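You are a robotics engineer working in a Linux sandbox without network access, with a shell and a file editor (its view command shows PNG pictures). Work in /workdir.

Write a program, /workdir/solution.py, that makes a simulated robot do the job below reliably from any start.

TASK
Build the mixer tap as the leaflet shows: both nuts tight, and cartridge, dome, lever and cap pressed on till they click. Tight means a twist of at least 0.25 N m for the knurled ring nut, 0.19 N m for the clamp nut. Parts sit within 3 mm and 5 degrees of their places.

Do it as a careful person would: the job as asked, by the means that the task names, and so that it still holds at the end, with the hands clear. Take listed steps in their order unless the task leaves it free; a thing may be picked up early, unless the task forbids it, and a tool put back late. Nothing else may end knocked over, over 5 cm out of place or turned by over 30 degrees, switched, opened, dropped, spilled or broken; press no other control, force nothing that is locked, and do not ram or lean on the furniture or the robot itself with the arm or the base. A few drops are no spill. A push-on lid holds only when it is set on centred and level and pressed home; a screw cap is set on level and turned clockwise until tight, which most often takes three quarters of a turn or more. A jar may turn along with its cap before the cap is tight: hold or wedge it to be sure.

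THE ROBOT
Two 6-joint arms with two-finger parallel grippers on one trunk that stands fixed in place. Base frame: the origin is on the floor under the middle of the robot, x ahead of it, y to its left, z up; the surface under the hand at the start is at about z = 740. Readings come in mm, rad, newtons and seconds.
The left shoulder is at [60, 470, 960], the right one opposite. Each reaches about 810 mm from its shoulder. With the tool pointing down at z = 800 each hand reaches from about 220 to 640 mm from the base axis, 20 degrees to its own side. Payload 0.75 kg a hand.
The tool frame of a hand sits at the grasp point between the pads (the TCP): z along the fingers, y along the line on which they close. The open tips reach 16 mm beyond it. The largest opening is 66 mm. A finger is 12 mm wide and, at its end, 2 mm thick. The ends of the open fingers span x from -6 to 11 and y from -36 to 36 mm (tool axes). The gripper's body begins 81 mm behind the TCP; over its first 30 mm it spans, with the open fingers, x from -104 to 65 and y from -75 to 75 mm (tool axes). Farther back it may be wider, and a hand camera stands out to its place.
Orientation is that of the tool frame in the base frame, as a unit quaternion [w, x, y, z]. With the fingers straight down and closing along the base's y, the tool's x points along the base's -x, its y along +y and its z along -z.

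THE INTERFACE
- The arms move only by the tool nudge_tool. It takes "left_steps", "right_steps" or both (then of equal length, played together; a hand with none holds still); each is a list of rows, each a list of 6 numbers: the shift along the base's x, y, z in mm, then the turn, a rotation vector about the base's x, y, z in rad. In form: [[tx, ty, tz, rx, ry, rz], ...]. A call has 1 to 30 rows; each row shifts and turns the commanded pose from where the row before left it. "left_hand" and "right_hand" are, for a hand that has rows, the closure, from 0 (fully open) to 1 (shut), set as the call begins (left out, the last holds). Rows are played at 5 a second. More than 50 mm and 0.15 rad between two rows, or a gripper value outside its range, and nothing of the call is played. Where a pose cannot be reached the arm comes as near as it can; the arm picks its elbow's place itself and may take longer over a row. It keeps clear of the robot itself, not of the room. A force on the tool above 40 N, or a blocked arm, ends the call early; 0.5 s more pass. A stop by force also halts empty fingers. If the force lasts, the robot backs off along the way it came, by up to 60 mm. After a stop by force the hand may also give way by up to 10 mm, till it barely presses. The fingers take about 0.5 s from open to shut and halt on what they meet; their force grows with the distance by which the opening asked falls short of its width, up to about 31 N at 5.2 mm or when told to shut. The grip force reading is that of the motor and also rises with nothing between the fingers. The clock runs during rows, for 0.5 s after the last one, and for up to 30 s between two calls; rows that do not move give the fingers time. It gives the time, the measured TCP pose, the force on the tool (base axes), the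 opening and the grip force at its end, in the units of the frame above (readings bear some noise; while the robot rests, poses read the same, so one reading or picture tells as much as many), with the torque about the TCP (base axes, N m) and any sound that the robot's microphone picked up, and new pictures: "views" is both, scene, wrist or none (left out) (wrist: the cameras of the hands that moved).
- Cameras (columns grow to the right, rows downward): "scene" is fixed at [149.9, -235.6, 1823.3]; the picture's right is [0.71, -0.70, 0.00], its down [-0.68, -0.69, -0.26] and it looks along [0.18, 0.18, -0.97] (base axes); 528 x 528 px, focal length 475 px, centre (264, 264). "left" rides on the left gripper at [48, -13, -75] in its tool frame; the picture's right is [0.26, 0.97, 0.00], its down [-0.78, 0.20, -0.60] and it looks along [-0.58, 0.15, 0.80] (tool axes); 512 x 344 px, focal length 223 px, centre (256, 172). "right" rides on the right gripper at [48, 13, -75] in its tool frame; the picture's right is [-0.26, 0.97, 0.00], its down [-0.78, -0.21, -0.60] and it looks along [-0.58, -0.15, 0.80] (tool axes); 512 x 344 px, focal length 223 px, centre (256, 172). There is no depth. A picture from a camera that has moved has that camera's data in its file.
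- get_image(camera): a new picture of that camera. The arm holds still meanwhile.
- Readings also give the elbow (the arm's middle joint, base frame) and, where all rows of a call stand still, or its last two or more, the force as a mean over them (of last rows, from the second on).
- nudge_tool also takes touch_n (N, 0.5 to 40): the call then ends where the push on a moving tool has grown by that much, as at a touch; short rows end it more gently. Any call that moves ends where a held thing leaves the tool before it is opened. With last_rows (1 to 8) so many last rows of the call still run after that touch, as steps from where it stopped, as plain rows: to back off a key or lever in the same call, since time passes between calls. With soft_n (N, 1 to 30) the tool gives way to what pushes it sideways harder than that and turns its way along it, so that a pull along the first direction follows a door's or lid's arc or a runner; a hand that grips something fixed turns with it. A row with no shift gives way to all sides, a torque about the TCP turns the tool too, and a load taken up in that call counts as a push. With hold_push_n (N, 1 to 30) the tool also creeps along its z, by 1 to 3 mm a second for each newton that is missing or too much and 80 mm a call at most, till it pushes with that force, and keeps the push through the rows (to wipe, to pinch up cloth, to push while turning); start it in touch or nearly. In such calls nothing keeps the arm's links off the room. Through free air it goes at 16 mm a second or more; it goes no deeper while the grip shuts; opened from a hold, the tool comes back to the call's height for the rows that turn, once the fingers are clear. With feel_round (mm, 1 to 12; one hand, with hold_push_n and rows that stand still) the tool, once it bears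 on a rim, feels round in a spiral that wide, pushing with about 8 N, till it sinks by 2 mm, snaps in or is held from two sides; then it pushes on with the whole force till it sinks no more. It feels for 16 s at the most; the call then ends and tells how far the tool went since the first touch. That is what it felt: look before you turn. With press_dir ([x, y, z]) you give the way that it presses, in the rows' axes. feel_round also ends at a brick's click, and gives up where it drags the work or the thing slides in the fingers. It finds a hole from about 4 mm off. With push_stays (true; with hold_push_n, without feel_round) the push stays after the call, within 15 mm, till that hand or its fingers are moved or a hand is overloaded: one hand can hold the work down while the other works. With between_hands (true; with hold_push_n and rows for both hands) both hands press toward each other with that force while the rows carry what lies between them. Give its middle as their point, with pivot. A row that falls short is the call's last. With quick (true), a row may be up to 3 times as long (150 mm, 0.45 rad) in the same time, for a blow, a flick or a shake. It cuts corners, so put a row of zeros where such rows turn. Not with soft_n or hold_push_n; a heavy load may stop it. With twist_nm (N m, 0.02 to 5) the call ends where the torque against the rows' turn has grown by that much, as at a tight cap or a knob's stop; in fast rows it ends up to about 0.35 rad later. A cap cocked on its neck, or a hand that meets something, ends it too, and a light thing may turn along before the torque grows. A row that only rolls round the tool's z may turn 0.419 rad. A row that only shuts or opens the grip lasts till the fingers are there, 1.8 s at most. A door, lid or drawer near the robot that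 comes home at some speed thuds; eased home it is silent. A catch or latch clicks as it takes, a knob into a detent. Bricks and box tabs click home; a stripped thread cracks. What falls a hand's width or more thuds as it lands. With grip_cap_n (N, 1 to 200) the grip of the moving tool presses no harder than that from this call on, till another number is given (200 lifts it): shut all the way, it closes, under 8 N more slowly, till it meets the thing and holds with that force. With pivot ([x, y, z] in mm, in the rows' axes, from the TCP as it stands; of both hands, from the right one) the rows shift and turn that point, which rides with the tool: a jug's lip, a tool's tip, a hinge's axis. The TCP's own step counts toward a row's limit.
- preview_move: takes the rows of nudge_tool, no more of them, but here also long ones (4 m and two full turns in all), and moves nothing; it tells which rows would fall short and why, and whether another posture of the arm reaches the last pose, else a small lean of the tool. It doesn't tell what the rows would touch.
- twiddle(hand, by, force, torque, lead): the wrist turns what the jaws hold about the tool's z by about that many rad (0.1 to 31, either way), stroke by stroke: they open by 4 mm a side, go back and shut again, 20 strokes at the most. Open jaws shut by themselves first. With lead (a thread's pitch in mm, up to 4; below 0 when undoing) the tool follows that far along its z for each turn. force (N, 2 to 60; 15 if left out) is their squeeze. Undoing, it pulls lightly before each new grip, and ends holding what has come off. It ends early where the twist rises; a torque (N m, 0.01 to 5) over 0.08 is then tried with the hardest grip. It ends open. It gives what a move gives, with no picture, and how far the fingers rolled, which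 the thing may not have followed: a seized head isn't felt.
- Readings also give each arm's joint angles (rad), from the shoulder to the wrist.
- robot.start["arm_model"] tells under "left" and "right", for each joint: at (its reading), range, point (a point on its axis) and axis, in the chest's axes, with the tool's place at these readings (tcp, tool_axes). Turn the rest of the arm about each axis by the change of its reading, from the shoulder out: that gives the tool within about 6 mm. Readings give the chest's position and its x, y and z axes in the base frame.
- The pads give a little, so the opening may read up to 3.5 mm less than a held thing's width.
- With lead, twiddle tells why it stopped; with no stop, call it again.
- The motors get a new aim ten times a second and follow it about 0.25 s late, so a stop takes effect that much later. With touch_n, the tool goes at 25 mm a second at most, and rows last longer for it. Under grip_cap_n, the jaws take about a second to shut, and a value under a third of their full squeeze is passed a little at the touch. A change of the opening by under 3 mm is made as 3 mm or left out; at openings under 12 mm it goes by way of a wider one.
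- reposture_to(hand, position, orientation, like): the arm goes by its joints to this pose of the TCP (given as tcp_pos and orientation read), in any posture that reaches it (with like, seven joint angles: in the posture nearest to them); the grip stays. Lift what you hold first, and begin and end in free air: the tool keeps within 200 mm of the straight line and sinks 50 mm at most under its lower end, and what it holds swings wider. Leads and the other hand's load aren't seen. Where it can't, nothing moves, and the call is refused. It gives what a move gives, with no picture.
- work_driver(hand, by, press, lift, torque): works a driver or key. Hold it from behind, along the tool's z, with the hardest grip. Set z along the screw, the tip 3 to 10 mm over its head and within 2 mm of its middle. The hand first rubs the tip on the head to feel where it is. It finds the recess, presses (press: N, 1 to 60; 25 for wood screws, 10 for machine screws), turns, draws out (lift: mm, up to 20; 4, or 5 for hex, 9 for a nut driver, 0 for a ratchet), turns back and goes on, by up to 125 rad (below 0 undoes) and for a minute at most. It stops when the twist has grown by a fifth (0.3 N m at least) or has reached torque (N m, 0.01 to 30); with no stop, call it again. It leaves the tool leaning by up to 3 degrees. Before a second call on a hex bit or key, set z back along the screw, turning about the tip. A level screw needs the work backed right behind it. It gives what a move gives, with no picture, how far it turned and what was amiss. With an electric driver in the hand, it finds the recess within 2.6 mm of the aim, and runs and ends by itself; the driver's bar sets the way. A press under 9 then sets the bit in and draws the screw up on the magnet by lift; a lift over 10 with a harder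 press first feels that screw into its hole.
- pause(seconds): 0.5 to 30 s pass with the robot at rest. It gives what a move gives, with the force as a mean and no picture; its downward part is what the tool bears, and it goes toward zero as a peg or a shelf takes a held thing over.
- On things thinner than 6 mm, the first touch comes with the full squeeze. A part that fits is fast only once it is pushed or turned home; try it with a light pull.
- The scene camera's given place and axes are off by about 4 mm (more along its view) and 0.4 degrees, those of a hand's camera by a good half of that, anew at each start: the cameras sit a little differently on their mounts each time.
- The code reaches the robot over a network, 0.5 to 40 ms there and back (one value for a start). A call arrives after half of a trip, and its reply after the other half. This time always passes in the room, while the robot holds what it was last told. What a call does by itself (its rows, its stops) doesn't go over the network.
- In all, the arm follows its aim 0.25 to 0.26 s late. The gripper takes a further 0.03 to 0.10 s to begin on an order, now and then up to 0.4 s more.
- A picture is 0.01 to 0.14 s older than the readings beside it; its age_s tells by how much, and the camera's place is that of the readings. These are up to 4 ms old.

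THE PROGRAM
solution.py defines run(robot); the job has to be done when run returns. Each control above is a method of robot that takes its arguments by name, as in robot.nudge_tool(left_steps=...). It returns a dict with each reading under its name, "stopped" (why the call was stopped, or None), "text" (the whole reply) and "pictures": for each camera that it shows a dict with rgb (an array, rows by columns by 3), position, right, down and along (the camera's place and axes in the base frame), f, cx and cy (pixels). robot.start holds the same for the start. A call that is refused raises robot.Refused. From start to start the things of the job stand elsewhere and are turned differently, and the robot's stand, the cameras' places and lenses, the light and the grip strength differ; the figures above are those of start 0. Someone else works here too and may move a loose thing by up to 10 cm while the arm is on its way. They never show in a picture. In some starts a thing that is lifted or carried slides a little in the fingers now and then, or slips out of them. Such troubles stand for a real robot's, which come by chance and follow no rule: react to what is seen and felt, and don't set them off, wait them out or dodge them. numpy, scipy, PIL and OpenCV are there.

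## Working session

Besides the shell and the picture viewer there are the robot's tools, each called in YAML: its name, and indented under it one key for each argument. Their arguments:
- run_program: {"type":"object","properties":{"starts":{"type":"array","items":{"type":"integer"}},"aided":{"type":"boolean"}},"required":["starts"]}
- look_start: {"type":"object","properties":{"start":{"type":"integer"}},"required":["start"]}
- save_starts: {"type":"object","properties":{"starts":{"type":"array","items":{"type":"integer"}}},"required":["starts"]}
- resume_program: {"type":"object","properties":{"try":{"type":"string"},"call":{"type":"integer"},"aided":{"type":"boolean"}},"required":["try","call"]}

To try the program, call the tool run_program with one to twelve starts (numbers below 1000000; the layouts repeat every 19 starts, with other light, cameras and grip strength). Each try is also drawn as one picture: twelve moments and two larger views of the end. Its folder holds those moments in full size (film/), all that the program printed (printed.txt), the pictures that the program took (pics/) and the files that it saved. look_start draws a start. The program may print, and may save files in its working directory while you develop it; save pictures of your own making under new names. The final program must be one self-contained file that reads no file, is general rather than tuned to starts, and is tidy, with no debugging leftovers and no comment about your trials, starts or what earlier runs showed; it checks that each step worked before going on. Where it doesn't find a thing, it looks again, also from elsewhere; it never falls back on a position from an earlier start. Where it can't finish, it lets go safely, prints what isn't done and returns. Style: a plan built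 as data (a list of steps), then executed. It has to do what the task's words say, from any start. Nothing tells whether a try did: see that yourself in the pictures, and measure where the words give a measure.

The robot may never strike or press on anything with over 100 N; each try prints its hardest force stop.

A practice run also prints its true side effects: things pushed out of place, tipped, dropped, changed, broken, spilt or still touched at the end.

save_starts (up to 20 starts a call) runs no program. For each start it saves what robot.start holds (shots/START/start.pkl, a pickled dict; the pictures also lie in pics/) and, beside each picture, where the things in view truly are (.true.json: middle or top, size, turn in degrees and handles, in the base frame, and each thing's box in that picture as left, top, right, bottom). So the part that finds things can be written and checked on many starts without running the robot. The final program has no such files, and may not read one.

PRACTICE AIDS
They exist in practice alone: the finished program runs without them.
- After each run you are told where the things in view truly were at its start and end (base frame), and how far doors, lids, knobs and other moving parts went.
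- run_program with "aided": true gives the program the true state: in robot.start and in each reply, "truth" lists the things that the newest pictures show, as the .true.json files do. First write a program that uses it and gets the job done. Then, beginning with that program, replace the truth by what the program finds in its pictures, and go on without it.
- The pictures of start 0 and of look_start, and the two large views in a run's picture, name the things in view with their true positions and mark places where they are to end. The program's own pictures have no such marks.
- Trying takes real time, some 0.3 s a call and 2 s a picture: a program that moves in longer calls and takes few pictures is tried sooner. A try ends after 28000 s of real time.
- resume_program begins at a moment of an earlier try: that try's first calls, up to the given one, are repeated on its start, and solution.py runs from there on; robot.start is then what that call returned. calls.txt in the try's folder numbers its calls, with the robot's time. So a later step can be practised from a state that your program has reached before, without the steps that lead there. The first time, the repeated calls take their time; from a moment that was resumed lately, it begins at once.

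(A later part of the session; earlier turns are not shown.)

```bash
cd /workdir; cat src/e_kin.py src/g_arm.py
```

```text
# ---------------------------------------------------------------- kinematics

class Linkage:
    """An arm as its motors see it. Angles: azimuth, upper arm from upright, elbow, forearm roll, wrist pitch, roll."""

    REAL = [0, 1, 3, 4, 5, 6]

    def __init__(self, model, chest):
        points, axes = np.array(model["point"]), np.array(model["axis"])
        self.shoulder = points[1] + chest
        self.upper, self.fore, self.hand = (norm(b - a) for a, b in
                                            ((points[1], points[3]), (points[3], points[5]), (points[5], model["tcp"])))
        mirror = np.sign(axes[0, 2])
        self.signs = np.array([mirror, 1, 1, mirror, 1, mirror])
        crank = math.radians(angle(Z, points[3] - points[1])) - model["at"][1]
        self.zeros = np.array([0, crank, -crank, 0, 0, 0])
        self.limits = np.sort([self.angles(side) for side in np.array(model["range"]).T], axis=0)

    def angles(self, readings):
        return np.array(readings)[self.REAL] * self.signs + self.zeros

    def chain(self, q):
        """Each joint's axis and a point on it, and the tool's pose."""
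        R, p, axes, points = np.eye(3), self.shoulder, [], []
        for axis, value, length in zip((Z, Y, Y, Z, Y, Z), q, (0, self.upper, self.fore, 0, self.hand, 0)):
            axes.append(R @ axis)
            points.append(p)
            R = R @ turn(axis * value)
            p = p + R[:, 2] * length
        return np.array(axes), np.array(points), Pose(p, R)

    def stretch(self, pose):
        """How far the wrist is from the shoulder, short of the arm's full length (mm, below 0 out of reach)."""
        return self.upper + self.fore - norm(pose.p - self.hand * pose.z - self.shoulder)

    def solve(self, pose):
        """The angles for a pose, with the elbow up and the wrist not flipped."""
        x, y, z = pose.p - self.hand * pose.z - self.shoulder
        d = min(math.hypot(x, y, z), self.upper + self.fore - 1e-3)
        azimuth, lean = math.atan2(y, x), math.atan2(math.hypot(x, y), z)
        at_shoulder, at_wrist = (math.acos(np.clip((a * a + d * d - b * b) / (2 * a * d), -1, 1))
                                 for a, b in ((self.upper, self.fore), (self.fore, self.upper)))
        M = (turn(Z * azimuth) @ turn(Y * (lean + at_wrist))).T @ pose.R
        return np.array([azimuth, lean - at_shoulder, at_shoulder + at_wrist, math.atan2(M[1, 2], M[0, 2]),
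                         math.acos(np.clip(M[2, 2], -1, 1)), math.atan2(M[2, 1], -M[2, 0])])

    def jacobian(self, q):
        axes, points, tool = self.chain(q)
        return np.c_[np.cross(axes, tool.p - points), axes].T


class Calibration:
    """How the true arm differs from its readings: joint zeros, the seat of its base, the seat of its camera."""

    SPREAD = np.r_[np.radians([0.8, 0.6, 0.7, 2.5, 2, 2.8]), 12, 12, 3, np.radians([0.5] * 2), 2.5, 2.5, 4, np.radians([0.2] * 3)]

    def __init__(self, linkage):
        self.linkage = linkage
        self.values = np.zeros(len(self.SPREAD))

    def correction(self, q):
        """Takes what is read at the angles q to where it truly is."""
        axes, points, _ = self.linkage.chain(q)
        fix = Pose()
        for axis, point, zero in zip(axes[::-1], points[::-1], self.values[5::-1]):
            fix = fix.turned(turn(axis * zero), point)
        return fix.turned(turn([*self.values[9:11], 0]), self.linkage.shoulder).shifted(self.values[6:9])

    def true(self, read):
        return self.correction(self.linkage.solve(read)) @ read

    def angles(self, true):
        """The readings at which the tool is truly at this pose."""
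        seat = Pose().turned(turn([*self.values[9:11], 0]), self.linkage.shoulder).shifted(self.values[6:9])
        return self.linkage.solve(seat.inv @ true) - self.values[:6]

    def place(self, picture):
        """Puts a hand camera's picture where it was truly taken."""
        fix = self.correction(picture.angles)
        picture.camera = fix @ picture.given @ Pose(self.values[11:14], turn(self.values[14:]))
        picture.tool = fix @ picture.read

    def slopes(self, picture, points, pull):
        """How the points' pixels follow each value."""
        axes, pivots, _ = self.linkage.chain(picture.angles + self.values[:6])
        camera = picture.camera
        joints = [(pull * np.cross(axis, points - pivot)).sum(1) for axis, pivot in zip(axes, pivots)]
        arm = np.c_[np.transpose(joints), pull, np.cross(points - self.linkage.shoulder, pull)[:, :2]]
        return -np.c_[arm, pull @ camera.R, np.cross(points - camera.p, pull) @ camera.R]


# ---------------------------------------------------------------- the arms

class Play:
    """By how much each joint's command must lead it: for its sag, and for its play either way. Learnt on the way.

    The state: the commanded pose's unknown offset (shift in the base frame, turn in the tool frame),
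    and for each joint the sag per mm of lever, a passing bias, and half the play.
    """

    WIDTH = np.radians([0.12, 0.62, 0.38, 0.14, 0.17, 0.15])
    SAG = np.radians([0, 3.0, 1.3, 1.5, 1.3, 0]) / 1000
    STIFFNESS = np.array([350, 320, 450, 60, 80, 7]) * 1000.0     # N mm per rad
    BIAS, SLIP = math.radians(0.16), math.radians(0.13)

    def __init__(self, linkage):
        self.linkage = linkage
        self.state = np.r_[np.zeros(6), self.SAG, np.zeros(6), self.WIDTH]
        self.doubt = np.diag(np.r_[np.zeros(6), self.SAG * 0.2, np.full(6, self.BIAS), self.WIDTH * 0.2] ** 2)

    @property
    def width(self):
        return self.state[18:]

    def terms(self, q, side):
        """The leads as a linear function of the state, and the tool's motion (turn in its own frame) per joint."""
        axes, points, tool = self.linkage.chain(q)
        motion = np.c_[np.cross(axes, tool.p - points), axes @ tool.R].T
        weight = np.array([tool.p, 0.35 * points[2] + 0.65 * points[4], points[4], tool.p, tool.p, tool.p])
        levers = (axes * np.cross(weight - points, Z)).sum(1)
        return np.c_[-np.linalg.inv(motion), np.diag(levers), np.eye(6), np.diag(side * np.ones(6))], motion

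    def lead(self, q, side=0):
        return self.terms(q, side)[0] @ self.state

    def restart(self, q):
        """Returns the command that holds the arm where it stands, of which little is known."""
        self.state[:6], self.doubt[:6], self.doubt[:, :6] = 0, 0, 0
        spread = self.terms(q, 0)[1] * (self.WIDTH + np.radians([0.1, 0, 0, 0.1, 0.1, 1]))
        self.doubt[:6, :6] = spread @ spread.T
        return q + self.lead(q)

    def learn(self, q, lead, way, went, travel):
        keep = np.ones(24)
        keep[12:18] = math.exp(-4 * travel - 0.02)
        self.state, self.doubt = self.state * keep, self.doubt * np.outer(keep, keep) + np.diag(1 - keep ** 2) * self.BIAS ** 2
        side = np.where(went, way, np.sign(lead - self.lead(q)))
        for joint, slope in enumerate(self.terms(q, side)[0]):
            surprise, spread = lead[joint] - slope @ self.state, self.doubt @ slope
            if went[joint] or surprise * side[joint] > 0:
                gain = spread / (slope @ spread + self.SLIP ** 2)
                self.state, self.doubt = self.state + gain * surprise, self.doubt - np.outer(gain, spread)
        self.state[18:] = np.clip(self.width, self.WIDTH * 0.4, self.WIDTH * 1.7)


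class Arm:
    """One arm. Poses are true poses of its TCP, angles are readings. Its commands are made joint by joint."""

    NOTCH = math.radians(0.088)     # the finest step of a joint's command

    def __init__(self, robot, hand):
        self.robot, self.hand, self.fellow = robot, hand, None
        self.linkage = Linkage(robot.start["arm_model"][hand], np.array(robot.start["chest position"]))
        self.calibration, self.play = Calibration(self.linkage), Play(self.linkage)
        self.load = None    # the part in the hand, and its pose in the tool frame
        self.note(robot.start)
        self.lose_command()

    def note(self, reply):
        w, x, y, z = reply[self.hand + "_orientation"]
        self.read = Pose(reply[self.hand + "_tcp_pos"], Rotation.from_quat([x, y, z, w]).as_matrix())
        self.q = self.linkage.solve(self.read)
        self.opening, self.reply = reply[self.hand + "_gripper_width"], reply
        self.force = np.array(reply[self.hand + "_wrist_force"])

    def lose_command(self):
        """After a control has moved the command by itself, takes it to be where the arm stands."""
        self.command = self.play.restart(self.q)

    @property
    def pose(self):
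        return self.calibration.true(self.read)

    def reaches(self, pose, spare=8.0):
        q = self.calibration.angles(pose)
        inside = np.all((q > self.linkage.limits[0] + 0.1) & (q < self.linkage.limits[1] - 0.1)) and q[4] > 0.2
        return inside and self.linkage.stretch(self.linkage.chain(q)[2]) > spare

    def call(self, control, **arguments):
        reply = getattr(self.robot, control)(**arguments)
        for arm in (self, self.fellow):
            arm.note(reply)
        return reply

    def send(self, commands, closure=None, **options):
        """Plays joint commands, one a row. Returns why they were cut short, or None."""
        rows, last = [], self.linkage.chain(self.command)[2]
        for command in commands:
            pose = self.linkage.chain(command)[2]
            row = offset(pose, last)
            parts = int(max(norm(row[:3]) / 49, norm(row[3:]) / 0.148)) + 1
            rows, last = rows + [(row / parts).tolist()] * parts, pose
        if closure is not None:
            options[self.hand + "_hand"] = closure
        for first in range(0, len(rows), 30):
            stopped = self.call("nudge_tool", **{self.hand + "_steps": rows[first:first + 30]}, **options)["stopped"]
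            if stopped:
                self.lose_command()
                return stopped
        self.command = commands[-1]
        LOG2.append((self.hand, self.command, self.q, self.reply, len(rows), closure))
        return None

    def follow(self, path, free=True, **options):
        """Takes the joints along a path of angles. In free air, learns from it where their play lies."""
        start, last, since, way, commands = self.q, self.q, self.q, np.zeros(6), []
        side = (self.command - self.q - self.play.lead(self.q)) / self.play.width
        for q in path:
            moves = abs(q - last) > self.NOTCH * 0.8
            since = np.where(moves & (np.sign(q - last) != way), last, since)
            way, last = np.where(moves, np.sign(q - last), way), np.where(moves, q, last)
            side = np.where(moves, way, side)
            commands.append(last + self.play.lead(last, side))
        stopped = self.send(commands + commands[-1:], **options)
        if free and not stopped:
            went = way * (self.q - since) > self.NOTCH
            self.play.learn(self.q, self.command - self.q, way, went, norm((self.q - start)[:5]))
            LOG.append((self.hand, self.command, self.q, way, went, path[-1], start, len(path)))
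        return stopped

    def bearing_on(self, goal, force, tip=(0, 0, 0)):
        """The command with which the tool, held at a pose, bears on its point `tip` with a force."""
        q = self.calibration.angles(goal)
        yields = self.slopes(tip)[:3].T @ force / Play.STIFFNESS
        return q + yields + self.play.lead(q, np.sign(yields) * [0, 1, 0, 0, 0, 0])

    def line(self, goal, pace, start=None):
        """The angles along a straight way to a pose, with rows of at most `pace` mm."""
        start = self.pose if start is None else start
        distance, degrees = start.gap(goal)
        count = int(max(distance, degrees * 4) / pace) + 1
        return [self.calibration.angles(start.toward(goal, (k + 1) / count)) for k in range(count)]

    def sweep(self, goal, start=None):
        """The angles along a way to a pose on which each joint turns evenly."""
        start, end = self.q if start is None else start, self.calibration.angles(goal)
        count = int(np.max(abs(end - start) / [0.07, 0.08, 0.08, 0.12, 0.12, 0.13])) + 2
        return list(np.linspace(start, end, count + 1)[1:])

    def slopes(self, tip):
        """How a point of the tool shifts, and the tool turns, with each joint."""
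        slopes = self.linkage.jacobian(self.q + self.calibration.values[:6])
        slopes[:3] += np.cross(slopes[3:].T, self.pose.R @ tip).T
        return slopes

    def settle(self, goal, within=0.7, tip=(0, 0, 0), tries=6, height=0.5):
        """Corrects the pose, by the joints that do it best, till the tool's point `tip` is in place."""
        weights = np.r_[1, 1, height, 40, 40, 20]
        for _ in range(tries):
            pose = self.pose
            miss = np.r_[goal(tip) - pose(tip), turn_of(goal.R @ pose.R.T)] * weights
            if norm(miss[:3]) < within and norm(miss[3:]) < within * 1.2 or self.force[2] > 11:
                break
            slopes, options = self.slopes(tip) * weights[:, None], []
            for used in itertools.product((0, 1), repeat=6):
                step = np.linalg.lstsq(slopes * used, miss, rcond=None)[0]
                options.append((norm(slopes @ step - miss) ** 2 + ((slopes * used * Play.SLIP) ** 2).sum(), step))
            self.follow([self.q + min(options[1:], key=lambda option: option[0])[1]])

    def move(self, goal, pace=25.0, within=None, tip=(0, 0, 0), **options):
        if self.follow(self.line(goal, pace), **options):
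            raise Trouble(f"the {self.hand} arm was stopped: {self.reply['stopped']}")
        if within:
            self.settle(goal, within, tip)

    def wiggle(self, first, last, tip=(0, 0, 0)):
        """Leads the tool's tip twice round, by the wrist alone, on a radius that goes from first to last (mm)."""
        wrist = np.linalg.pinv(self.slopes(tip)[[0, 1, 5], 3:])
        turns = np.arange(1, 15) * (2 * np.pi / 7.4) + np.random.uniform(0, 2 * np.pi)
        circle = np.linspace(first, last, len(turns))[:, None] * np.c_[np.cos(turns), np.sin(turns), 0 * turns]
        return self.send([self.command + np.r_[0, 0, 0, wrist @ shift] for shift in circle] + [self.command] * 2)

    def grip(self, opening, force=200):
        self.send([self.command] * 3, float(np.clip(1 - opening / 66, 0, 1)), grip_cap_n=force)

    def look(self):
        self.send([self.command], views="wrist")
        picture = Picture(self.reply["pictures"][self.hand])
        picture.read, picture.angles = self.read, self.q
        self.calibration.place(picture)
        picture.mask_fingers(picture.tool, self.opening)
        return picture
```

```bash
cd /workdir; cat solution.py dev/b0.py dev/s0.py dev/s1.py dev/s2.py dev/src.py dev/mont.py tr.py; ls /tmp/sv
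```

```text
import sys; sys.path.insert(0,'/workdir/dev')
from x import *
from b0 import find_board
def run(robot):
    w=W(robot); out={'start':robot.start,'pics':{},'truth':[]}
    board,g=find_board([Picture(robot.start['pictures']['scene'])])
    for a,sg in((w.L,1),(w.R,-1)): a.follow(a.sweep(Pose([250,450*sg,1050],DOWN)))
    r=robot.get_image(camera='scene'); out['scene']=r['pictures']['scene']; out['truth']+=r['truth']+robot.start['truth']
    for a,sg in((w.L,1),(w.R,-1)):
        pics=out['pics'][a.hand]=[]
        for x,y,yaw,tilt in ((0,170,0,-10),(0,320,40,-10),(-30,290,90,-10),(120,250,-10,0),(-130,290,0,-25),(0,200,-90,-10),(-120,90,-60,-20),(25,0,-45,0),(-60,-100,-70,10)):
            for tilt in range(tilt,45,5):
                R=facing(yaw*sg,tilt); ray=R@about(Y,-20)@Z; aim=board.pose([x,y*sg,0])
                pose=Pose(aim-ray*260/-ray[2]-R@[48,0,-75],R)
                if a.reaches(pose,15) and pose.p[2]>925 and pose.p[0]<board.pose.p[0]+95: break
            else: continue
            a.follow(a.sweep(pose)); a.look(); pics.append(a.reply); out['truth']+=a.reply['truth']
        a.follow(a.sweep(Pose([250,450*sg,1050],DOWN)))
    pickle.dump(out,open('survey.pkl','wb')); print([len(v) for v in out['pics'].values()])
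import sys; sys.path.insert(0,'/workdir/dev')
from x import *
import tr
def scan(thing,pictures,shifts,blur,every=1):
    scores=np.zeros(len(shifts))
    for p in pictures:
        points,_,normals,_,weights,rows=(v[::every] for v in p.expect(thing))
        rise=p.rise(p.slopes(blur),p.project(points+shifts[:,None]),normals,thing.shape.wires[rows,12:15])
        scores+=np.clip(rise*8*blur,0,1)@weights
    return scores
def find_board(pics):
    shifts=np.array(list(itertools.product(np.arange(-200,201,8),np.arange(-280,281,10),[0])),float)
    best=[]
    for yaw in range(-30,31,3):
        b=Thing('board',BOARD,Pose([430,0,756],about(Z,yaw))); s=scan(b,pics,shifts,2.0,5); best.append((s.max(),b.pose.shifted(shifts[s.argmax()])))
    s,pose=max(best,key=lambda e:e[0]); b=Thing('board',BOARD,pose)
    return b,fit(b,pics,ON_A_SURFACE,(8,5,3,2))
if __name__=='__main__':
  for s in range(19):
    st=pickle.load(open(f'/workdir/shots/{s}/start.pkl','rb')); t0=time.process_time()
    b,g=find_board([Picture(st['pictures']['scene'])]); T=[t for t in tr.load(s) if t['name']=='tap body'][0]
    print(s,'%.2f'%g,b.pose.p-np.array(T['centre'])+[25,0,64],np.degrees(turn_of(b.pose.R))[2].round(1),'%.1f'%(time.process_time()-t0))
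import sys; sys.path.insert(0,'/workdir/dev')
from x import *
from b0 import find_board,scan
import glob
class Fake:
    def __init__(s,st): s.start=st
def pic(a,r):
    a.note(r); p=Picture(r['pictures'][a.hand]); p.read,p.angles=a.read,a.q; a.calibration.place(p); p.mask_fingers(p.tool,a.opening); return p
def load(s):
    d=pickle.load(open(glob.glob(f'/workdir/runs/*_start{s}/survey.pkl')[0],'rb')); arms={h:Arm(Fake(d['start']),h) for h in HANDS}
    T=[]
    for t in d['truth']:
        if 'size' in t and not any(u['name']==t['name'] and norm(np.subtract(u['centre'],t['centre']))<20 for u in T): T.append(t)
    return d,arms,[dict(t,name=NM.get(t['name'],t['name'])) for t in T]
def cached(s):
    d,arms,T=load(s); c=pickle.load(open(f'/tmp/sv/{s}.pkl','rb')); pics=[]
    for h,a in arms.items():
        a.calibration.values=c[h]; pics+=[pic(a,r) for r in d['pics'][h]]
    board,body=Thing('board',BOARD,c['board']),Thing('body',SHAPES['body'],c['body'])
    b=np.array([t for t in T if t['name']=='body'][0]['centre'])+[-25,0,-64]
    for t in T: t['centre']=board.pose(np.array(t['centre'])-b)
    return pics,board,body,T,arms
if __name__=='__main__':
  for s in map(int,sys.argv[1:]):
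    d,arms,T=load(s); t0=time.process_time(); sc=[Picture(d['start']['pictures']['scene']),Picture(d['scene'])]
    board,g=find_board(sc[1:]); body=Thing('body',SHAPES['body'],board.pose@Pose([25,0,0])); c={}
    for h,a in arms.items():
        pics=[pic(a,r) for r in d['pics'][h]]
        rough_calibration(a.calibration,pics,[board,body]); calibrate(a.calibration,pics,[board,body],[],(16,12,8,6))
        f=calibrate(a.calibration,pics,[board],[body],(4,3,2,2)); v=c[h]=a.calibration.values
        for p in pics: p.mask_fingers(p.tool,66)
        print(s,h[0],'%.2f %.2f'%(g,f),np.degrees(v[:6]).round(1),v[6:9].round(1),v[11:14].round(1),board.pose.inv(body.pose.p),'%.1f'%(time.process_time()-t0))
    c['board'],c['body']=board.pose,body.pose; pickle.dump(c,open(f'/tmp/sv/{s}.pkl','wb'))
import sys; sys.path.insert(0,'/workdir/dev')
from s0 import *
def ortho(p,board,z,step=1.25):
    xs,ys=np.arange(220,-230,-step),np.arange(430,-430,-step)
    G=board.pose(np.stack([*np.meshgrid(xs,ys,indexing='ij'),np.full((len(xs),len(ys)),z)],-1)); u=p.project(G)
    ok=p.shows(u)&(norm(G-p.camera.p)<480); return p.sample(u),ok
if __name__=='__main__':
  ims=[]
  for s in map(int,sys.argv[1:]):
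    pics,board,body,T,arms=cached(s); O=[ortho(p,board,8) for p in pics]
    A=np.array([np.where(ok[...,None],im,np.nan) for im,ok in O]); n=np.isfinite(A[...,0]).sum(0)
    import warnings; warnings.simplefilter('ignore')
    med=np.nan_to_num(np.nanmedian(A,0)); ims.append((255*(med/255)**.7).astype(np.uint8)); print(s,n.min(),np.median(n))
  mont(ims,2,'/tmp/a.png',sys.argv[1:])
import sys; sys.path.insert(0,'/workdir/dev')
from s0 import *
def crops(s,name,n=4,sc=3,size=(150,110),things=None,data=None,centre=None):
    pics,board,body,T,arms=data or cached(s); c=centre if centre is not None else [t for t in T if t['name']==name][0]['centre']
    ps=sorted([p for p in pics if p.shows(p.project(c))],key=lambda p:norm(p.camera.p-c))[:n]
    return [drawpic(p,things or [],sc,(c,*size)) for p in ps]
if __name__=='__main__':
    ims=crops(19,'spout',3,2,(230,150))+crops(24,'spout',3,2,(230,150))+crops(22,'spout',3,2,(230,150))+crops(25,'lever',3,3,(153,100))
    mont(ims,3,'/tmp/a.png')
import glob
def load(g,upto='z'):
    for f in sorted(glob.glob('/workdir/src/[a-z]_*.py')):
        if f.split('/')[-1][0]<=upto: exec(compile(open(f).read(),f,'exec'),g)
import pickle,sys,numpy as np,cv2
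def mont(ims,cols,out='/tmp/a.png',labels=None):
    h=max(i.shape[0] for i in ims);w=max(i.shape[1] for i in ims)
    rows=(len(ims)+cols-1)//cols
    M=np.zeros((rows*h,cols*w,3),np.uint8)
    for k,i in enumerate(ims):
        i=np.ascontiguousarray(i)
        if labels: cv2.putText(i,str(labels[k]),(3,14),0,0.5,(255,255,0),1)
        M[k//cols*h:k//cols*h+i.shape[0],k%cols*w:k%cols*w+i.shape[1]]=i
    cv2.imwrite(out,M[...,::-1])
def crop(rgb,u,v,w,h,s,gam=0.7,flip=True):
    M=np.float32([[s,0,-s*(u-w/2)+(s-1)/2],[0,s,-s*(v-h/2)+(s-1)/2]])
    o=cv2.warpAffine(rgb,M,(int(w*s),int(h*s)),flags=cv2.INTER_CUBIC)
    o=(255*(o/255.)**gam).astype(np.uint8)
    return o[::-1,::-1] if flip else o
import json,sys,glob,numpy as np,pickle
def load(s):
    T={}
    for c in ['scene','left','right']:
        for t in json.load(open(f'shots/{s}/pics/000_{c}.true.json'))['things']:
            T[(t['name'],tuple(t.get('centre',t.get('top',[0]))))]=t
    return list(T.values())
if __name__=='__main__':
    A={}
    for s in range(19):
        T=load(s)
        b=[t for t in T if t['name']=='tap body'][0]
        for t in T:
            A.setdefault(t['name'],[]).append((s,t,b))
    for n,L in A.items():
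        print(n,len(L),L[0][1].get('size'), set(k for _,t,_ in L for k in t)-{'name','centre','size','yaw','tilt','foot_top_z','box'})
        if n in('tap body',):
            print('  ',' '.join('%d:(%d,%d,%d y%d)'%(s,*t['centre'],t['yaw']) for s,t,b in L))
        elif n in ('base ring','base seal','slide ring','swivel spout','limiter ring','knurled ring nut','tap cartridge','clamp nut','dome cover','mixer lever','lever cap','leaflet','tap parts board','fudge box'):
            print('  ',' '.join('%d:(%d,%d,%d y%d t%d)'%(s,t['centre'][0]-b['centre'][0],t['centre'][1]-b['centre'][1],t['centre'][2],t['yaw'],t['tilt']) for s,t,b in L))
19.pkl
20.pkl
21.pkl
22.pkl
23.pkl
24.pkl
25.pkl
26.pkl
27.pkl
28.pkl
```

```bash
cd /workdir; cat dev/x.py
```

```text
"""dev harness for aided mechanics experiments"""
import sys,pickle,os,time; sys.path.insert(0,'/workdir/dev')
import src; src.load(globals(),'g')
from mont import *
LOG=[]
class L2(list):
    def append(s,e): list.append(s,e[:3]+({k:v for k,v in e[3].items() if k not in('pictures','truth')},)+e[4:])
LOG2=L2()
np.set_printoptions(precision=2,suppress=True,linewidth=200)
NM={'tap body':'body','swivel spout':'spout','knurled ring nut':'ring nut','tap cartridge':'cartridge','dome cover':'dome','mixer lever':'lever','lever cap':'cap'}
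def facing(yaw,tilt=0): return about(Z,yaw)@about(Y,-tilt)@DOWN
def azim(arm,p): return bearing(np.asarray(p)-arm.linkage.shoulder)
def drawpic(p,things,s=2,box=None):
    im=np.ascontiguousarray(cv2.resize((255*(p.rgb/255.)**.7).astype(np.uint8),None,fx=s,fy=s,interpolation=cv2.INTER_CUBIC))
    for t in things:
        for u in p.expect(t,things)[1]: cv2.circle(im,tuple(np.round((u+.5)*s-.5).astype(int)),0,(0,255,0),-1)
    if box is not None:
        u=np.round(p.project(np.array(box[0],float))*s).astype(int); w,h=box[1]*s//2,box[2]*s//2
        im=np.pad(im,((h,h),(w,w),(0,0))); u=np.clip(u,0,[512*s,344*s]); im=im[u[1]:u[1]+2*h,u[0]:u[0]+2*w]
    return im[::-1,::-1]
class W:
    def __init__(s,robot):
        s.robot=robot; s.n=0
        s.arms={h:Arm(robot,h) for h in HANDS}; s.L,s.R=s.arms.values(); s.L.fellow,s.R.fellow=s.R,s.L; s.ims=[]; s.lab=[]
    def truth(s):
        r=s.robot.get_image(camera='scene'); return [t for t in r['truth'] if 'size' in t]
    def tell(s,*names):
        for t in s.truth():
            n=NM.get(t['name'],t['name'])
            if n in names or n=='body': print('   T',n,t['centre'],'yaw',t['yaw'],'tilt',t['tilt'],t['foot_top_z'])
    def setup(s):
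        for a,sg in((s.L,1),(s.R,-1)): a.follow(a.sweep(Pose([250,450*sg,1050],DOWN)))
        T=s.truth(); T+=[t for t in s.robot.start['truth'] if 'size' in t and not any(u['name']==t['name'] and norm(np.subtract(u['centre'],t['centre']))<5 for u in T)]; b=np.array([t for t in T if t['name']=='tap body'][0]['centre'])
        s.board=Thing('board',BOARD,Pose([b[0]-25,b[1],756])); s.T={}
        for t in T:
            n=NM.get(t['name'],t['name'])
            if n not in SHAPES or t['tilt']: continue
            c=np.array(t['centre']); R=about(Z,t['yaw']+90)
            if n=='spout': c=c+R@[86,0,0]
            if n=='lever': c=c+R@[44,0,0]
            s.T[n+('2' if n in s.T else '')]=Thing(n,SHAPES[n],Pose([c[0],c[1],t['foot_top_z'][0]],R))
        s.body=s.T['body']
        for a,sg in((s.L,1),(s.R,-1)):
            pics=[]
            for x,y,yaw,tilt in ((0,170,0,-10),(0,320,40,0),(-30,290,90,-10),(150,250,-10,10),(0,200,-90,-10),(25,0,-45,0),(-120,120,-60,-20),(-20,-100,-70,25)):
                R=facing(yaw*sg,tilt); ray=R@about(Y,-20)@Z; aim=s.board.pose([x,y*sg,0])
                pose=Pose(aim-ray*260/-ray[2]-R@[48,0,-75],R)
                if not a.reaches(pose) or pose.p[2]<925 or pose.p[0]>b[0]+70: print('skip',x,y,pose.p); continue
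                a.follow(a.sweep(pose)); pics.append(a.look())
            a.follow(a.sweep(Pose([250,450*sg,1050],DOWN)))
            t0=time.process_time(); rails=[t for t in s.T.values() if t.name in('slide ring','base seal')]
            rough_calibration(a.calibration,pics,[s.board,s.body]); print(np.degrees(a.calibration.values[3:6]))
            calibrate(a.calibration,pics,[s.board,s.body],[],(16,12,8,6))
            g=calibrate(a.calibration,pics,[s.board],list(s.T.values()),(4,3,2,2)); v=a.calibration.values
            print(a.hand,'fit %.2f'%g,np.degrees(v[:6]),v[6:9],np.degrees(v[9:11]),v[11:14],np.degrees(v[14:]),'cpu %.1f'%(time.process_time()-t0),'body',s.body.pose.p)
            mont([drawpic(p,[s.board]+list(s.T.values()),1) for p in pics],3,a.hand+'_survey.png')
    def snap(s,a,label,things=(),box=None,sc=2):
        p=a.look(); s.ims.append(drawpic(p,list(things),sc,box or (p.tool.p,200,170))); s.lab.append(label); mont(s.ims,3,'snaps.png',s.lab); return p
    def mark(s,name):
        r=s.robot; s.robot=s.L.robot=s.R.robot=None; ims,lab=s.ims,s.lab; s.ims,s.lab=[],[]
        pickle.dump(s,open(name+'.pkl','wb')); pickle.dump(LOG,open('moves.pkl','wb')); pickle.dump(list(LOG2),open('sends.pkl','wb')); s.robot=s.L.robot=s.R.robot=r; s.ims,s.lab=ims,lab; print('MARK',name,'clock',s.R.reply['clock'])
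def resume(robot,path):
    s=pickle.load(open('/workdir/runs/'+path+'.pkl','rb')); s.robot=s.L.robot=s.R.robot=robot
    for a in(s.L,s.R):
        a.note(robot.start)
        if not hasattr(a.play,'linkage'):
            a.play=Play(a.linkage); a.play.restart(a.q); a.play.doubt[:6,:6]*=4
            a.play.state[:6]=a.play.terms(a.q,0)[1]@(a.q+a.play.lead(a.q)-a.command)*1.0
    return s
def err(a,goal): return np.r_[a.pose.p-goal.p,np.degrees(turn_of(a.pose.R@goal.R.T))]
def extra(r): return ' '.join(l for l in r['text'].split('\n') if not l.startswith(('clock','left_','right_','chest','left joints','right joints','stops so far')))[:500]
def state(a,tag=''):
    r=a.reply; h=a.hand; print(tag,'p',a.pose.p,'tilt',np.degrees(np.cross(-Z,a.pose.z))[:2],'F',r.get(h+'_mean force',r[h+'_wrist_force']),'w',a.opening,'g',r[h+'_finger_force'],extra(r))

def up(p,d): return p.shifted([0,0,d])
def goto(a,g,safe=935):
    p=a.pose
    if p.p[2]<safe-5: a.move(up(p,safe-p.p[2]))
    a.follow(a.sweep(up(g,max(0,safe-g.p[2]))))
    if g.p[2]<safe: a.move(g)
def pick(w,a,t,tips,yaw,force,tilt=0,width=66,off=(0,0,0)):
    """tips: height of the finger tips over the part's foot"""
    R=facing(yaw,tilt); g=Pose(t.pose(np.array(off)+[0,0,tips])-16*R[:,2],R); goto(a,up(g,45)); a.grip(width); a.settle(up(g,45),1.5)
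    p=a.look(); old=t.pose; s=fit(t,[p],(3,3,.3,.2,.2,3),others=[w.board]); print('refit',t.name,'%.2f'%s,t.pose.p-old.p)
    g=Pose(t.pose(np.array(off)+[0,0,tips])-16*R[:,2],R); a.move(g,8,1.0); print(' at',err(a,g)); hand=a.pose.inv@t.pose
    a.grip(0,force); a.grip(0,force); state(a,' gripped'); hand.p[1]=0; a.load=(t,hand); a.move(up(g,30),8); state(a,' lifted')
    t.pose=a.pose@hand; p=w.snap(a,'held '+t.name,[t]); s=fit(t,[p],(1.5,1.5,1.5,3,3,3)); h2=p.tool.inv@t.pose; print(' inhand %.2f'%s,hand.p,h2.p,np.degrees(turn_of(h2.R@hand.R.T)))
def tool_for(w,a,z,yaw):
    t,hand=a.load; axis=hand.z; R0=facing(yaw,0); R=swing(R0@axis,Z)@R0
    return Pose(w.body.pose([0,0,z])-R@hand.p,R)
def seebody(w,a):
    p=a.look(); old=w.body.pose; s=fit(w.body,[p],(5,5,.2,.1,.1,4),others=[a.load[0]] if a.load else []); print('body %.2f'%s,w.body.pose.p,np.degrees(turn_of(w.body.pose.R))[2])
def pick(w,a,t,tips,yaw,force,tilt=0,width=66,off=(0,0,0),shut=0,snap=True):
    R=facing(yaw,tilt); G=lambda:Pose(t.pose(np.array(off)+[0,0,tips])-16*R[:,2],R); g=G(); goto(a,up(g,45)); a.grip(width)
    p=a.look(); old=t.pose; s=fit(t,[p],(3,3,.3,.2,.2,3),others=[w.board]); 
    g=G(); a.move(up(g,20),8); a.move(up(g,9),6); a.settle(up(g,9),1,height=.1); a.move(g,5); a.settle(g,1.2); e=err(a,g); hand=a.pose.inv@t.pose
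    a.grip(shut,force); a.grip(shut,force); hand.p[1]=-np.dot(t.pose.R@off,R[:,1]); a.load=(t,hand); w0=a.opening; a.move(up(g,30),8)
    t.pose=a.pose@hand; p=w.snap(a,'held '+t.name,[t]) if snap else a.look(); s2=fit(t,[p],(1.5,1.5,1.5,3,3,3)); h2=p.tool.inv@t.pose
    print('pick',t.name,'fit %.2f'%s,'err',e[:3],'w',w0,a.opening,'g',a.reply[a.hand+'_finger_force'],'inhand %.2f'%s2,h2.p-hand.p,np.degrees(turn_of(h2.R@hand.R.T)))
    if s2>.4: a.load=(t,h2)
def put(w,a,p,yaw):
    t,hand=a.load; R0=facing(yaw,0); R=swing(R0@hand.z,Z)@R0; g=Pose(np.array(p)-R@hand.p,R); goto(a,up(g,20)); a.settle(up(g,20),1.5); a.move(g,5); t.pose=Pose([*(a.pose@hand).p[:2],p[2]]); a.grip(66); a.load=None; a.move(up(g,50))
def park(a): goto(a,Pose([250,450*np.sign(a.linkage.shoulder[1]),1050],DOWN))
def feel(a,r=3,push=10,d=(0,0,-1),rows=3):
    k=dict(feel_round=r) if r else {}
    a.call('nudge_tool',**{a.hand+'_steps':[[0]*6]*rows},hold_push_n=push,press_dir=list(d),**k); a.lose_command(); state(a,'   feel')
def where(w,a):
    t,hand=a.load; q=w.body.pose.inv@a.pose@hand; return np.r_[q.p,np.degrees(np.cross(Z,q.z))[:2]]
def descend(w,a,zs,yaw,pace=2):
    for z in zs:
        g=tool_for(w,a,z,yaw); a.follow(a.line(g,pace),free=False); print('   z',z,where(w,a),a.reply[a.hand+'_wrist_force'])
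        if err(a,g)[2]>2.5: return False
    return True
def over(w,a,z,yaw):
    goto(a,tool_for(w,a,z+12,yaw)); seebody(w,a); g=tool_for(w,a,z,yaw); a.move(g,5); a.settle(g,.7,a.load[1].p,height=.25); print('   over',where(w,a))
def callno(run,clock):
    return [l.split()[0] for l in open('/workdir/runs/%s/calls.txt'%run) if abs(float(l.split()[1])-clock)<.06]
def thread(w,a,yaw,stages,pace=4):
    """stages: (aim z, z that shows it has passed)"""
    for z,need in stages:
        g=tool_for(w,a,z,yaw); a.follow(a.line(g,pace),free=False); print('    z',z,where(w,a),a.force)
        for r in ((1,3),(2,4),(3,6)):
            if where(w,a)[2]>need: a.wiggle(*r,a.load[1].p); print('      wig',r,where(w,a),a.force,extra(a.reply)[:80] if 'click' in a.reply['text'] else '')
        if where(w,a)[2]>need: return False
    return True
def release(w,a,rise=60,width=66):
    t,hand=a.load; t.pose=a.pose@hand; a.grip(width); a.load=None; a.move(up(a.pose,rise),10)
def lower(w,a,z,pace=6):
    g=up(a.pose,z-where(w,a)[2]); a.follow(a.line(g,pace),free=False); print('    low',z,where(w,a),a.force)
def inhand(w,a,spread=(2,1,2,4,4,3)):
    t,hand=a.load; p=a.look(); t.pose=p.tool@hand; s=fit(t,[p],spread,(8,6,4,3,2),others=[w.body]); h2=p.tool.inv@t.pose; print('   inhand %.2f'%s,h2.p-hand.p,np.degrees(turn_of(h2.R@hand.R.T)))
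    if s>.35: a.load=(t,h2)
def relay(w,t,p,tips,yaw):
    L=w.L; pick(w,L,t,tips,yaw,200,snap=False); put(w,L,p,-60); park(L)
def yawof(a): return bearing(-a.pose.R[:,0])
def stroke(w,a,ztip,force,y0,y1,step,tilt=0,names=('ring nut',),verbose=True,limit=9):
    """opens, goes to yaw y0, grips, turns clockwise to y1"""
    def P(y): R=facing(y,tilt); return Pose(w.body.pose([0,0,ztip])-16*R[:,2],R)
    def path(ya,yb,d=8): return [a.calibration.angles(P(y)) for y in np.linspace(ya,yb,int(abs(ya-yb)/d)+2)[1:]]
    a.grip(66); y=w.yaw; a.follow(path(y,y0)); a.settle(P(y0),.8,(0,0,12)); e=err(a,P(y0)); a.grip(0,force); a.grip(0,force)
    print('stroke err',e[:3],'w',a.opening,'g',a.reply['right_finger_force'],'M',a.reply['right_torque']); y=y0; out=[]
    while y>y1+1:
        st=a.follow(path(y,y-step),free=False); y-=step; w.yaw=y; r=a.reply
        out.append('%d:%.2f/%.1f'%(y,r['right_torque'][2],np.degrees(a.command[5]-a.q[5])))
        if extra(r).count(':')>1 or st: out.append(extra(r))
        if r['right_torque'][2]>limit: break
    print('  ',' '.join(out),'F',a.force); w.tell(*names)
def down(w,a,yaw,zs,tool=None):
    tool=tool or (lambda z:tool_for(w,a,z,yaw)); last=None
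    for z in zs:
        a.follow(a.line(tool(z),2.5,last),free=False); last=tool(z); print('   z',z,where(w,a),a.force,extra(a.reply))
        if where(w,a)[2]-z>7: break
def press(w,a,g,forces,tip):
    for f in forces:
        c=a.bearing_on(g,-Z*f,tip); a.send(list(np.linspace(a.command,c,4)[1:])+[c]*2); print('   f',f,where(w,a) if a.load else a.pose.p,a.force,extra(a.reply))
        if 'heard' in a.reply['text'] or a.reply['stopped']: break
def screw(w,a,ztip,y0,y1,nm,tilt=0,first=False,preload=0):
    def P(y): R=facing(y,tilt); return Pose(w.body.pose([0,0,ztip])-16*R[:,2],R)
    def path(ya,yb,d=8): return [a.calibration.angles(P(y)) for y in np.linspace(ya,yb,int(abs(ya-yb)/d)+2)[1:]]
    if not first:
        a.grip(66); a.follow(path(yawof(a) if abs(wrap(yawof(a)-y1))>20 else y1,y0)); a.settle(P(y0),.8,(0,0,12)); a.grip(0); a.grip(0)
    e=err(a,P(y0)); q5=a.q[5]; st=a.follow(path(y0,y1,6),free=False,twist_nm=nm)
    print('screw err',e[:3],err(a,P(y1))[:3],'w',a.opening,'turned %.0f'%np.degrees(a.q[5]-q5),a.force,a.reply['right_torque'],extra(a.reply)); return st
def relax(w,a): a.send([a.q+a.play.lead(a.q)]*3)
def leave(w,a,rise=70,width=66):
    relax(w,a); t,hand=a.load; t.pose=a.pose@hand; a.grip(width); a.load=None; a.follow(a.line(up(a.pose,rise),10))
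def above(w,a,z,yaw):
    goto(a,tool_for(w,a,z+12,yaw),safe=960); g=tool_for(w,a,z,yaw); a.move(g,5); a.settle(g,.7,a.load[1].p,height=.25); print('   over',where(w,a))
```

```bash
cd /workdir; export OMP_NUM_THREADS=1 OPENBLAS_NUM_THREADS=1; python3 dev/s1.py 19 21 22 25; python3 tr.py | cut -c1-700
```

```text
19 0 5.0
21 0 5.0
22 0 5.0
25 0 5.0
base seal 19 [56.0, 56.0, 5.0] set()
   0:(-75,125,765 y-90 t0) 1:(-75,125,765 y-90 t0) 2:(-75,125,765 y-90 t0) 3:(-75,125,765 y-90 t0) 4:(-75,125,765 y-90 t0) 5:(-75,125,765 y-90 t0) 6:(-75,125,765 y-90 t0) 7:(-75,125,765 y-90 t0) 8:(-75,125,765 y-90 t0) 9:(-75,125,765 y-90 t0) 10:(-75,125,765 y-90 t0) 11:(-75,125,765 y-90 t0) 12:(-75,125,765 y-90 t0) 13:(-75,125,765 y-90 t0) 14:(-75,125,765 y-90 t0) 15:(-75,125,765 y-90 t0) 16:(-75,125,765 y-90 t0) 17:(-75,125,765 y-90 t0) 18:(-75,125,765 y-90 t0)
base ring 19 [59.0, 59.0, 12.0] set()
   0:(-116,21,762 y146 t0) 1:(50,132,762 y-101 t0) 2:(25,125,762 y-90 t0) 3:(25,125,762 y-90 t0) 4:(25,125,762 y-90 t0) 5:(25,125,762 y-90 t0) 6:(-120,43,762 y152 t0) 7:(25,125,762 y-90 t0) 8:(25,125,762 y-90 t0) 9:(38,136,762 y172 t0) 10:(86,137,760 y89 t29) 11:(25,125,762 y-90 t0) 12:(25,125,762 y-90 t0) 13:(25,125,762 y-90 t0) 14:(74,135,762 y-175 t0) 15:(51,350,758 y-10 t26) 16:(25,125,762 y-90 t0) 17:(25,125,762 y-90 t0) 18:(25,125,762 y-90 t0)
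slide ring 38 [55.0, 55.0, 7.0] set()
   0:(-75,210,766 y-90 t0) 0:(25,210,766 y-90 t0) 1:(-75,210,766 y-90 t0) 1:(25,210,766 y-90 t0) 2:(-75,210,766 y-90 t0) 2:(25,210,766 y-90 t0) 3:(-75,210,766 y-90 t0) 3:(25,210,766 y-90 t0) 4:(-75,210,766 y-90 t0) 4:(25,210,766 y-90 t0) 5:(-75,210,766 y-90 t0) 5:(25,210,766 y-90 t0) 6:(-75,210,766 y-90 t0) 6:(25,210,766 y-90 t0) 7:(-75,210,766 y-90 t0) 7:(25,210,766 y-90 t0) 8:(-75,210,766 y-90 t0) 8:(25,210,766 y-90 t0) 9:(-75,210,766 y-90 t0) 9:(25,210,766 y-90 t0) 10:(-75,210,766 y-90 t0) 10:(25,210,766 y-90 t0) 11:(-75,210,766 y-90 t0) 11:(25,210,766 y-90 t0) 12:(-75,210,766 y-90 t0) 12:(25,210,766 y-90 t0) 13:(-75,210,766 y-90 t0) 13:(25,210,766 y-90 t0) 14:(-75,210,766 y-90 t0) 14:(25
swivel spout 19 [56.0, 228.0, 62.0] set()
   0:(139,-258,761 y88 t90) 1:(37,-201,787 y0 t0) 2:(129,-210,761 y80 t90) 3:(37,-201,787 y0 t0) 4:(37,-201,787 y0 t0) 5:(125,-230,761 y84 t90) 6:(62,-216,787 y-5 t0) 7:(37,-201,787 y0 t0) 8:(37,-201,787 y0 t0) 9:(37,-201,787 y0 t0) 10:(37,-201,787 y0 t0) 11:(71,-270,772 y5 t14) 12:(37,-201,787 y0 t0) 13:(37,-201,787 y0 t0) 14:(37,-201,787 y0 t0) 15:(37,-201,787 y0 t0) 16:(37,-201,787 y0 t0) 17:(37,-201,787 y0 t0) 18:(37,-201,787 y0 t0)
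limiter ring 19 [32.0, 32.0, 8.0] set()
   0:(-55,-120,760 y-84 t0) 1:(-124,64,760 y70 t0) 2:(-136,-75,755 y-112 t52) 3:(-136,-136,755 y-83 t53) 4:(-145,42,752 y-60 t32) 5:(-98,11,760 y125 t0) 6:(-33,-255,760 y-28 t0) 7:(-119,-30,760 y43 t0) 8:(-145,-43,752 y100 t31) 9:(-93,-115,760 y-90 t0) 10:(-109,29,760 y-131 t0) 11:(-107,-15,760 y-65 t0) 12:(-119,-58,760 y12 t0) 13:(-30,-334,760 y136 t0) 14:(-109,46,760 y156 t0) 15:(-129,-41,760 y-78 t0) 16:(-119,-22,760 y135 t0) 17:(-97,18,760 y86 t0) 18:(-135,-45,755 y10 t54)
knurled ring nut 19 [56.0, 56.0, 12.0] set()
   0:(-128,328,757 y123 t25) 1:(-113,297,762 y-55 t0) 2:(-124,328,758 y103 t27) 3:(-85,332,762 y97 t0) 4:(79,325,757 y75 t26) 5:(-87,335,762 y98 t0) 6:(-79,319,762 y71 t0) 7:(-127,339,756 y-168 t23) 8:(-115,319,762 y76 t0) 9:(-31,336,762 y41 t0) 10:(-59,346,760 y-146 t32) 11:(-75,345,760 y142 t33) 12:(-60,322,762 y35 t0) 13:(-99,320,762 y60 t0) 14:(-128,346,755 y49 t21) 15:(-125,288,762 y-92 t0) 16:(-134,298,760 y-132 t34) 17:(-141,332,755 y131 t21) 18:(-102,329,762 y-18 t0)
tap cartridge 19 [35.0, 35.0, 69.0] set()
   0:(-33,-317,773 y178 t90) 1:(-121,-57,774 y23 t89) 2:(-30,-115,790 y-90 t0) 3:(-106,37,773 y-18 t90) 4:(-89,-29,774 y-3 t90) 5:(-94,-104,773 y-148 t90) 6:(-102,-44,774 y69 t89) 7:(-30,-115,790 y-90 t0) 8:(-104,32,774 y124 t89) 9:(-30,-115,790 y-90 t0) 10:(-111,-62,774 y-54 t89) 11:(-30,-115,790 y-90 t0) 12:(-117,7,773 y84 t90) 13:(-128,57,773 y-87 t90) 14:(-215,-78,758 y16 t90) 15:(-32,-135,773 y44 t90) 16:(-36,-319,773 y167 t90) 17:(-104,-152,773 y73 t90) 18:(-30,-115,790 y-90 t0)
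clamp nut 19 [49.0, 49.0, 21.0] set()
   0:(-3,352,761 y111 t29) 1:(48,303,766 y-37 t0) 2:(13,317,766 y-47 t0) 3:(7,349,762 y-75 t35) 4:(-3,337,766 y87 t0) 5:(9,324,766 y-167 t0) 6:(70,290,766 y-81 t0) 7:(-45,307,766 y25 t0) 8:(40,351,762 y48 t32) 9:(74,346,760 y75 t25) 10:(64,286,766 y47 t0) 11:(51,286,766 y-45 t0) 12:(58,283,766 y157 t0) 13:(6,318,766 y29 t0) 14:(36,352,761 y-150 t31) 15:(-50,307,766 y179 t0) 16:(1,286,766 y85 t0) 17:(31,328,766 y77 t0) 18:(31,337,766 y-73 t0)
dome cover 19 [56.0, 56.0, 32.0] set()
   0:(-141,-68,768 y166 t32) 1:(-30,-190,772 y-90 t0) 2:(-30,-190,772 y-90 t0) 3:(-145,-35,767 y-46 t26) 4:(-30,-190,772 y-90 t0) 5:(11,-351,768 y82 t31) 6:(-30,-190,772 y-90 t0) 7:(-30,-190,772 y-90 t0) 8:(-30,-190,772 y-90 t0) 9:(-144,-44,767 y-118 t27) 10:(-30,-190,772 y-90 t0) 11:(-30,-190,772 y-90 t0) 12:(-30,-190,772 y-90 t0) 13:(-30,-190,772 y-90 t0) 14:(-30,-190,772 y-90 t0) 15:(-121,-117,772 y59 t0) 16:(-30,-190,772 y-90 t0) 17:(-30,-190,772 y-90 t0) 18:(-30,-190,772 y-90 t0)
mixer lever 19 [44.0, 132.0, 27.0] set()
   0:(-93,-234,769 y0 t0) 1:(-133,-279,769 y-14 t0) 2:(-93,-234,769 y0 t0) 3:(-101,-271,769 y-36 t0) 4:(-93,-234,769 y0 t0) 5:(-144,-221,769 y-102 t0) 6:(-166,-161,755 y-157 t25) 7:(-93,-234,769 y0 t0) 8:(-93,-234,769 y0 t0) 9:(-93,-234,769 y0 t0) 10:(-93,-234,769 y0 t0) 11:(-154,-126,760 y-143 t24) 12:(-93,-234,769 y0 t0) 13:(-141,-302,769 y-134 t0) 14:(-135,-257,763 y18 t36) 15:(-145,-270,769 y-59 t0) 16:(-93,-234,769 y0 t0) 17:(-120,-255,769 y12 t0) 18:(-137,-211,769 y-158 t0)
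lever cap 19 [24.0, 24.0, 11.0] set()
   0:(-140,-138,753 y-45 t53) 1:(-61,-260,761 y47 t0) 2:(-41,-334,761 y7 t0) 3:(-5,-362,745 y177 t180) 4:(-91,-330,761 y91 t0) 5:(-7,-136,761 y-170 t0) 6:(-77,-349,753 y-151 t54) 7:(25,-358,745 y-12 t180) 8:(-30,-321,761 y-13 t0) 9:(-64,-337,761 y123 t0) 10:(-33,-308,761 y-111 t0) 11:(-120,-305,761 y-134 t0) 12:(-30,-270,761 y-90 t0) 13:(-117,-28,761 y76 t0) 14:(36,-380,745 y177 t180) 15:(-50,-251,761 y-95 t0) 16:(-104,-137,761 y-86 t0) 17:(-20,-284,761 y72 t0) 18:(-96,-333,761 y-87 t0)
tap body 19 [150.0, 120.0, 128.0] set()
   0:(441,-49,820 y-90) 1:(491,-99,820 y-90) 2:(491,-99,820 y-90) 3:(491,-99,820 y-90) 4:(491,-99,820 y-90) 5:(391,-49,820 y-90) 6:(491,-49,820 y-90) 7:(491,-99,820 y-90) 8:(491,-99,820 y-90) 9:(441,1,820 y-90) 10:(491,-99,820 y-90) 11:(491,-49,820 y-90) 12:(441,-99,820 y-90) 13:(491,-49,820 y-90) 14:(491,-99,820 y-90) 15:(491,1,820 y-90) 16:(491,-49,820 y-90) 17:(491,-149,820 y-90) 18:(491,-49,820 y-90)
tap parts board 18 [680.0, 210.0, 40.0] set()
   0:(-25,0,760 y-90 t0) 1:(-25,0,760 y-90 t0) 2:(-25,0,760 y-90 t0) 3:(-25,0,760 y-90 t0) 4:(-25,0,760 y-90 t0) 6:(-25,0,760 y-90 t0) 7:(-25,0,760 y-90 t0) 8:(-25,0,760 y-90 t0) 9:(-25,0,760 y-90 t0) 10:(-25,0,760 y-90 t0) 11:(-25,0,760 y-90 t0) 12:(-25,0,760 y-90 t0) 13:(-25,0,760 y-90 t0) 14:(-25,0,760 y-90 t0) 15:(-25,0,760 y-90 t0) 16:(-25,0,760 y-90 t0) 17:(-25,0,760 y-90 t0) 18:(-25,0,760 y-90 t0)
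fudge box 7 [82.0, 42.0, 18.0] set()
   0:(5,-413,749 y-3 t0) 1:(5,-413,749 y-3 t0) 5:(5,-413,749 y-3 t0) 7:(5,-413,749 y-3 t0) 9:(5,-413,749 y-3 t0) 12:(5,-413,749 y-3 t0) 15:(5,-413,749 y-3 t0)
leaflet 5 [420.0, 193.0, 265.0] set()
   0:(296,-60,873 y-79 t0) 7:(206,-101,873 y-92 t0) 9:(285,-20,873 y-103 t0) 12:(229,-23,873 y-84 t0) 15:(258,-26,873 y-83 t0)
brown mailer left inner wall 2 None {'axis', 'handles', 'shut_open', 'moves', 'now', 'pivot'}
brown mailer left wall top 1 None {'axis', 'shut_open', 'moves', 'now', 'pivot'}
```

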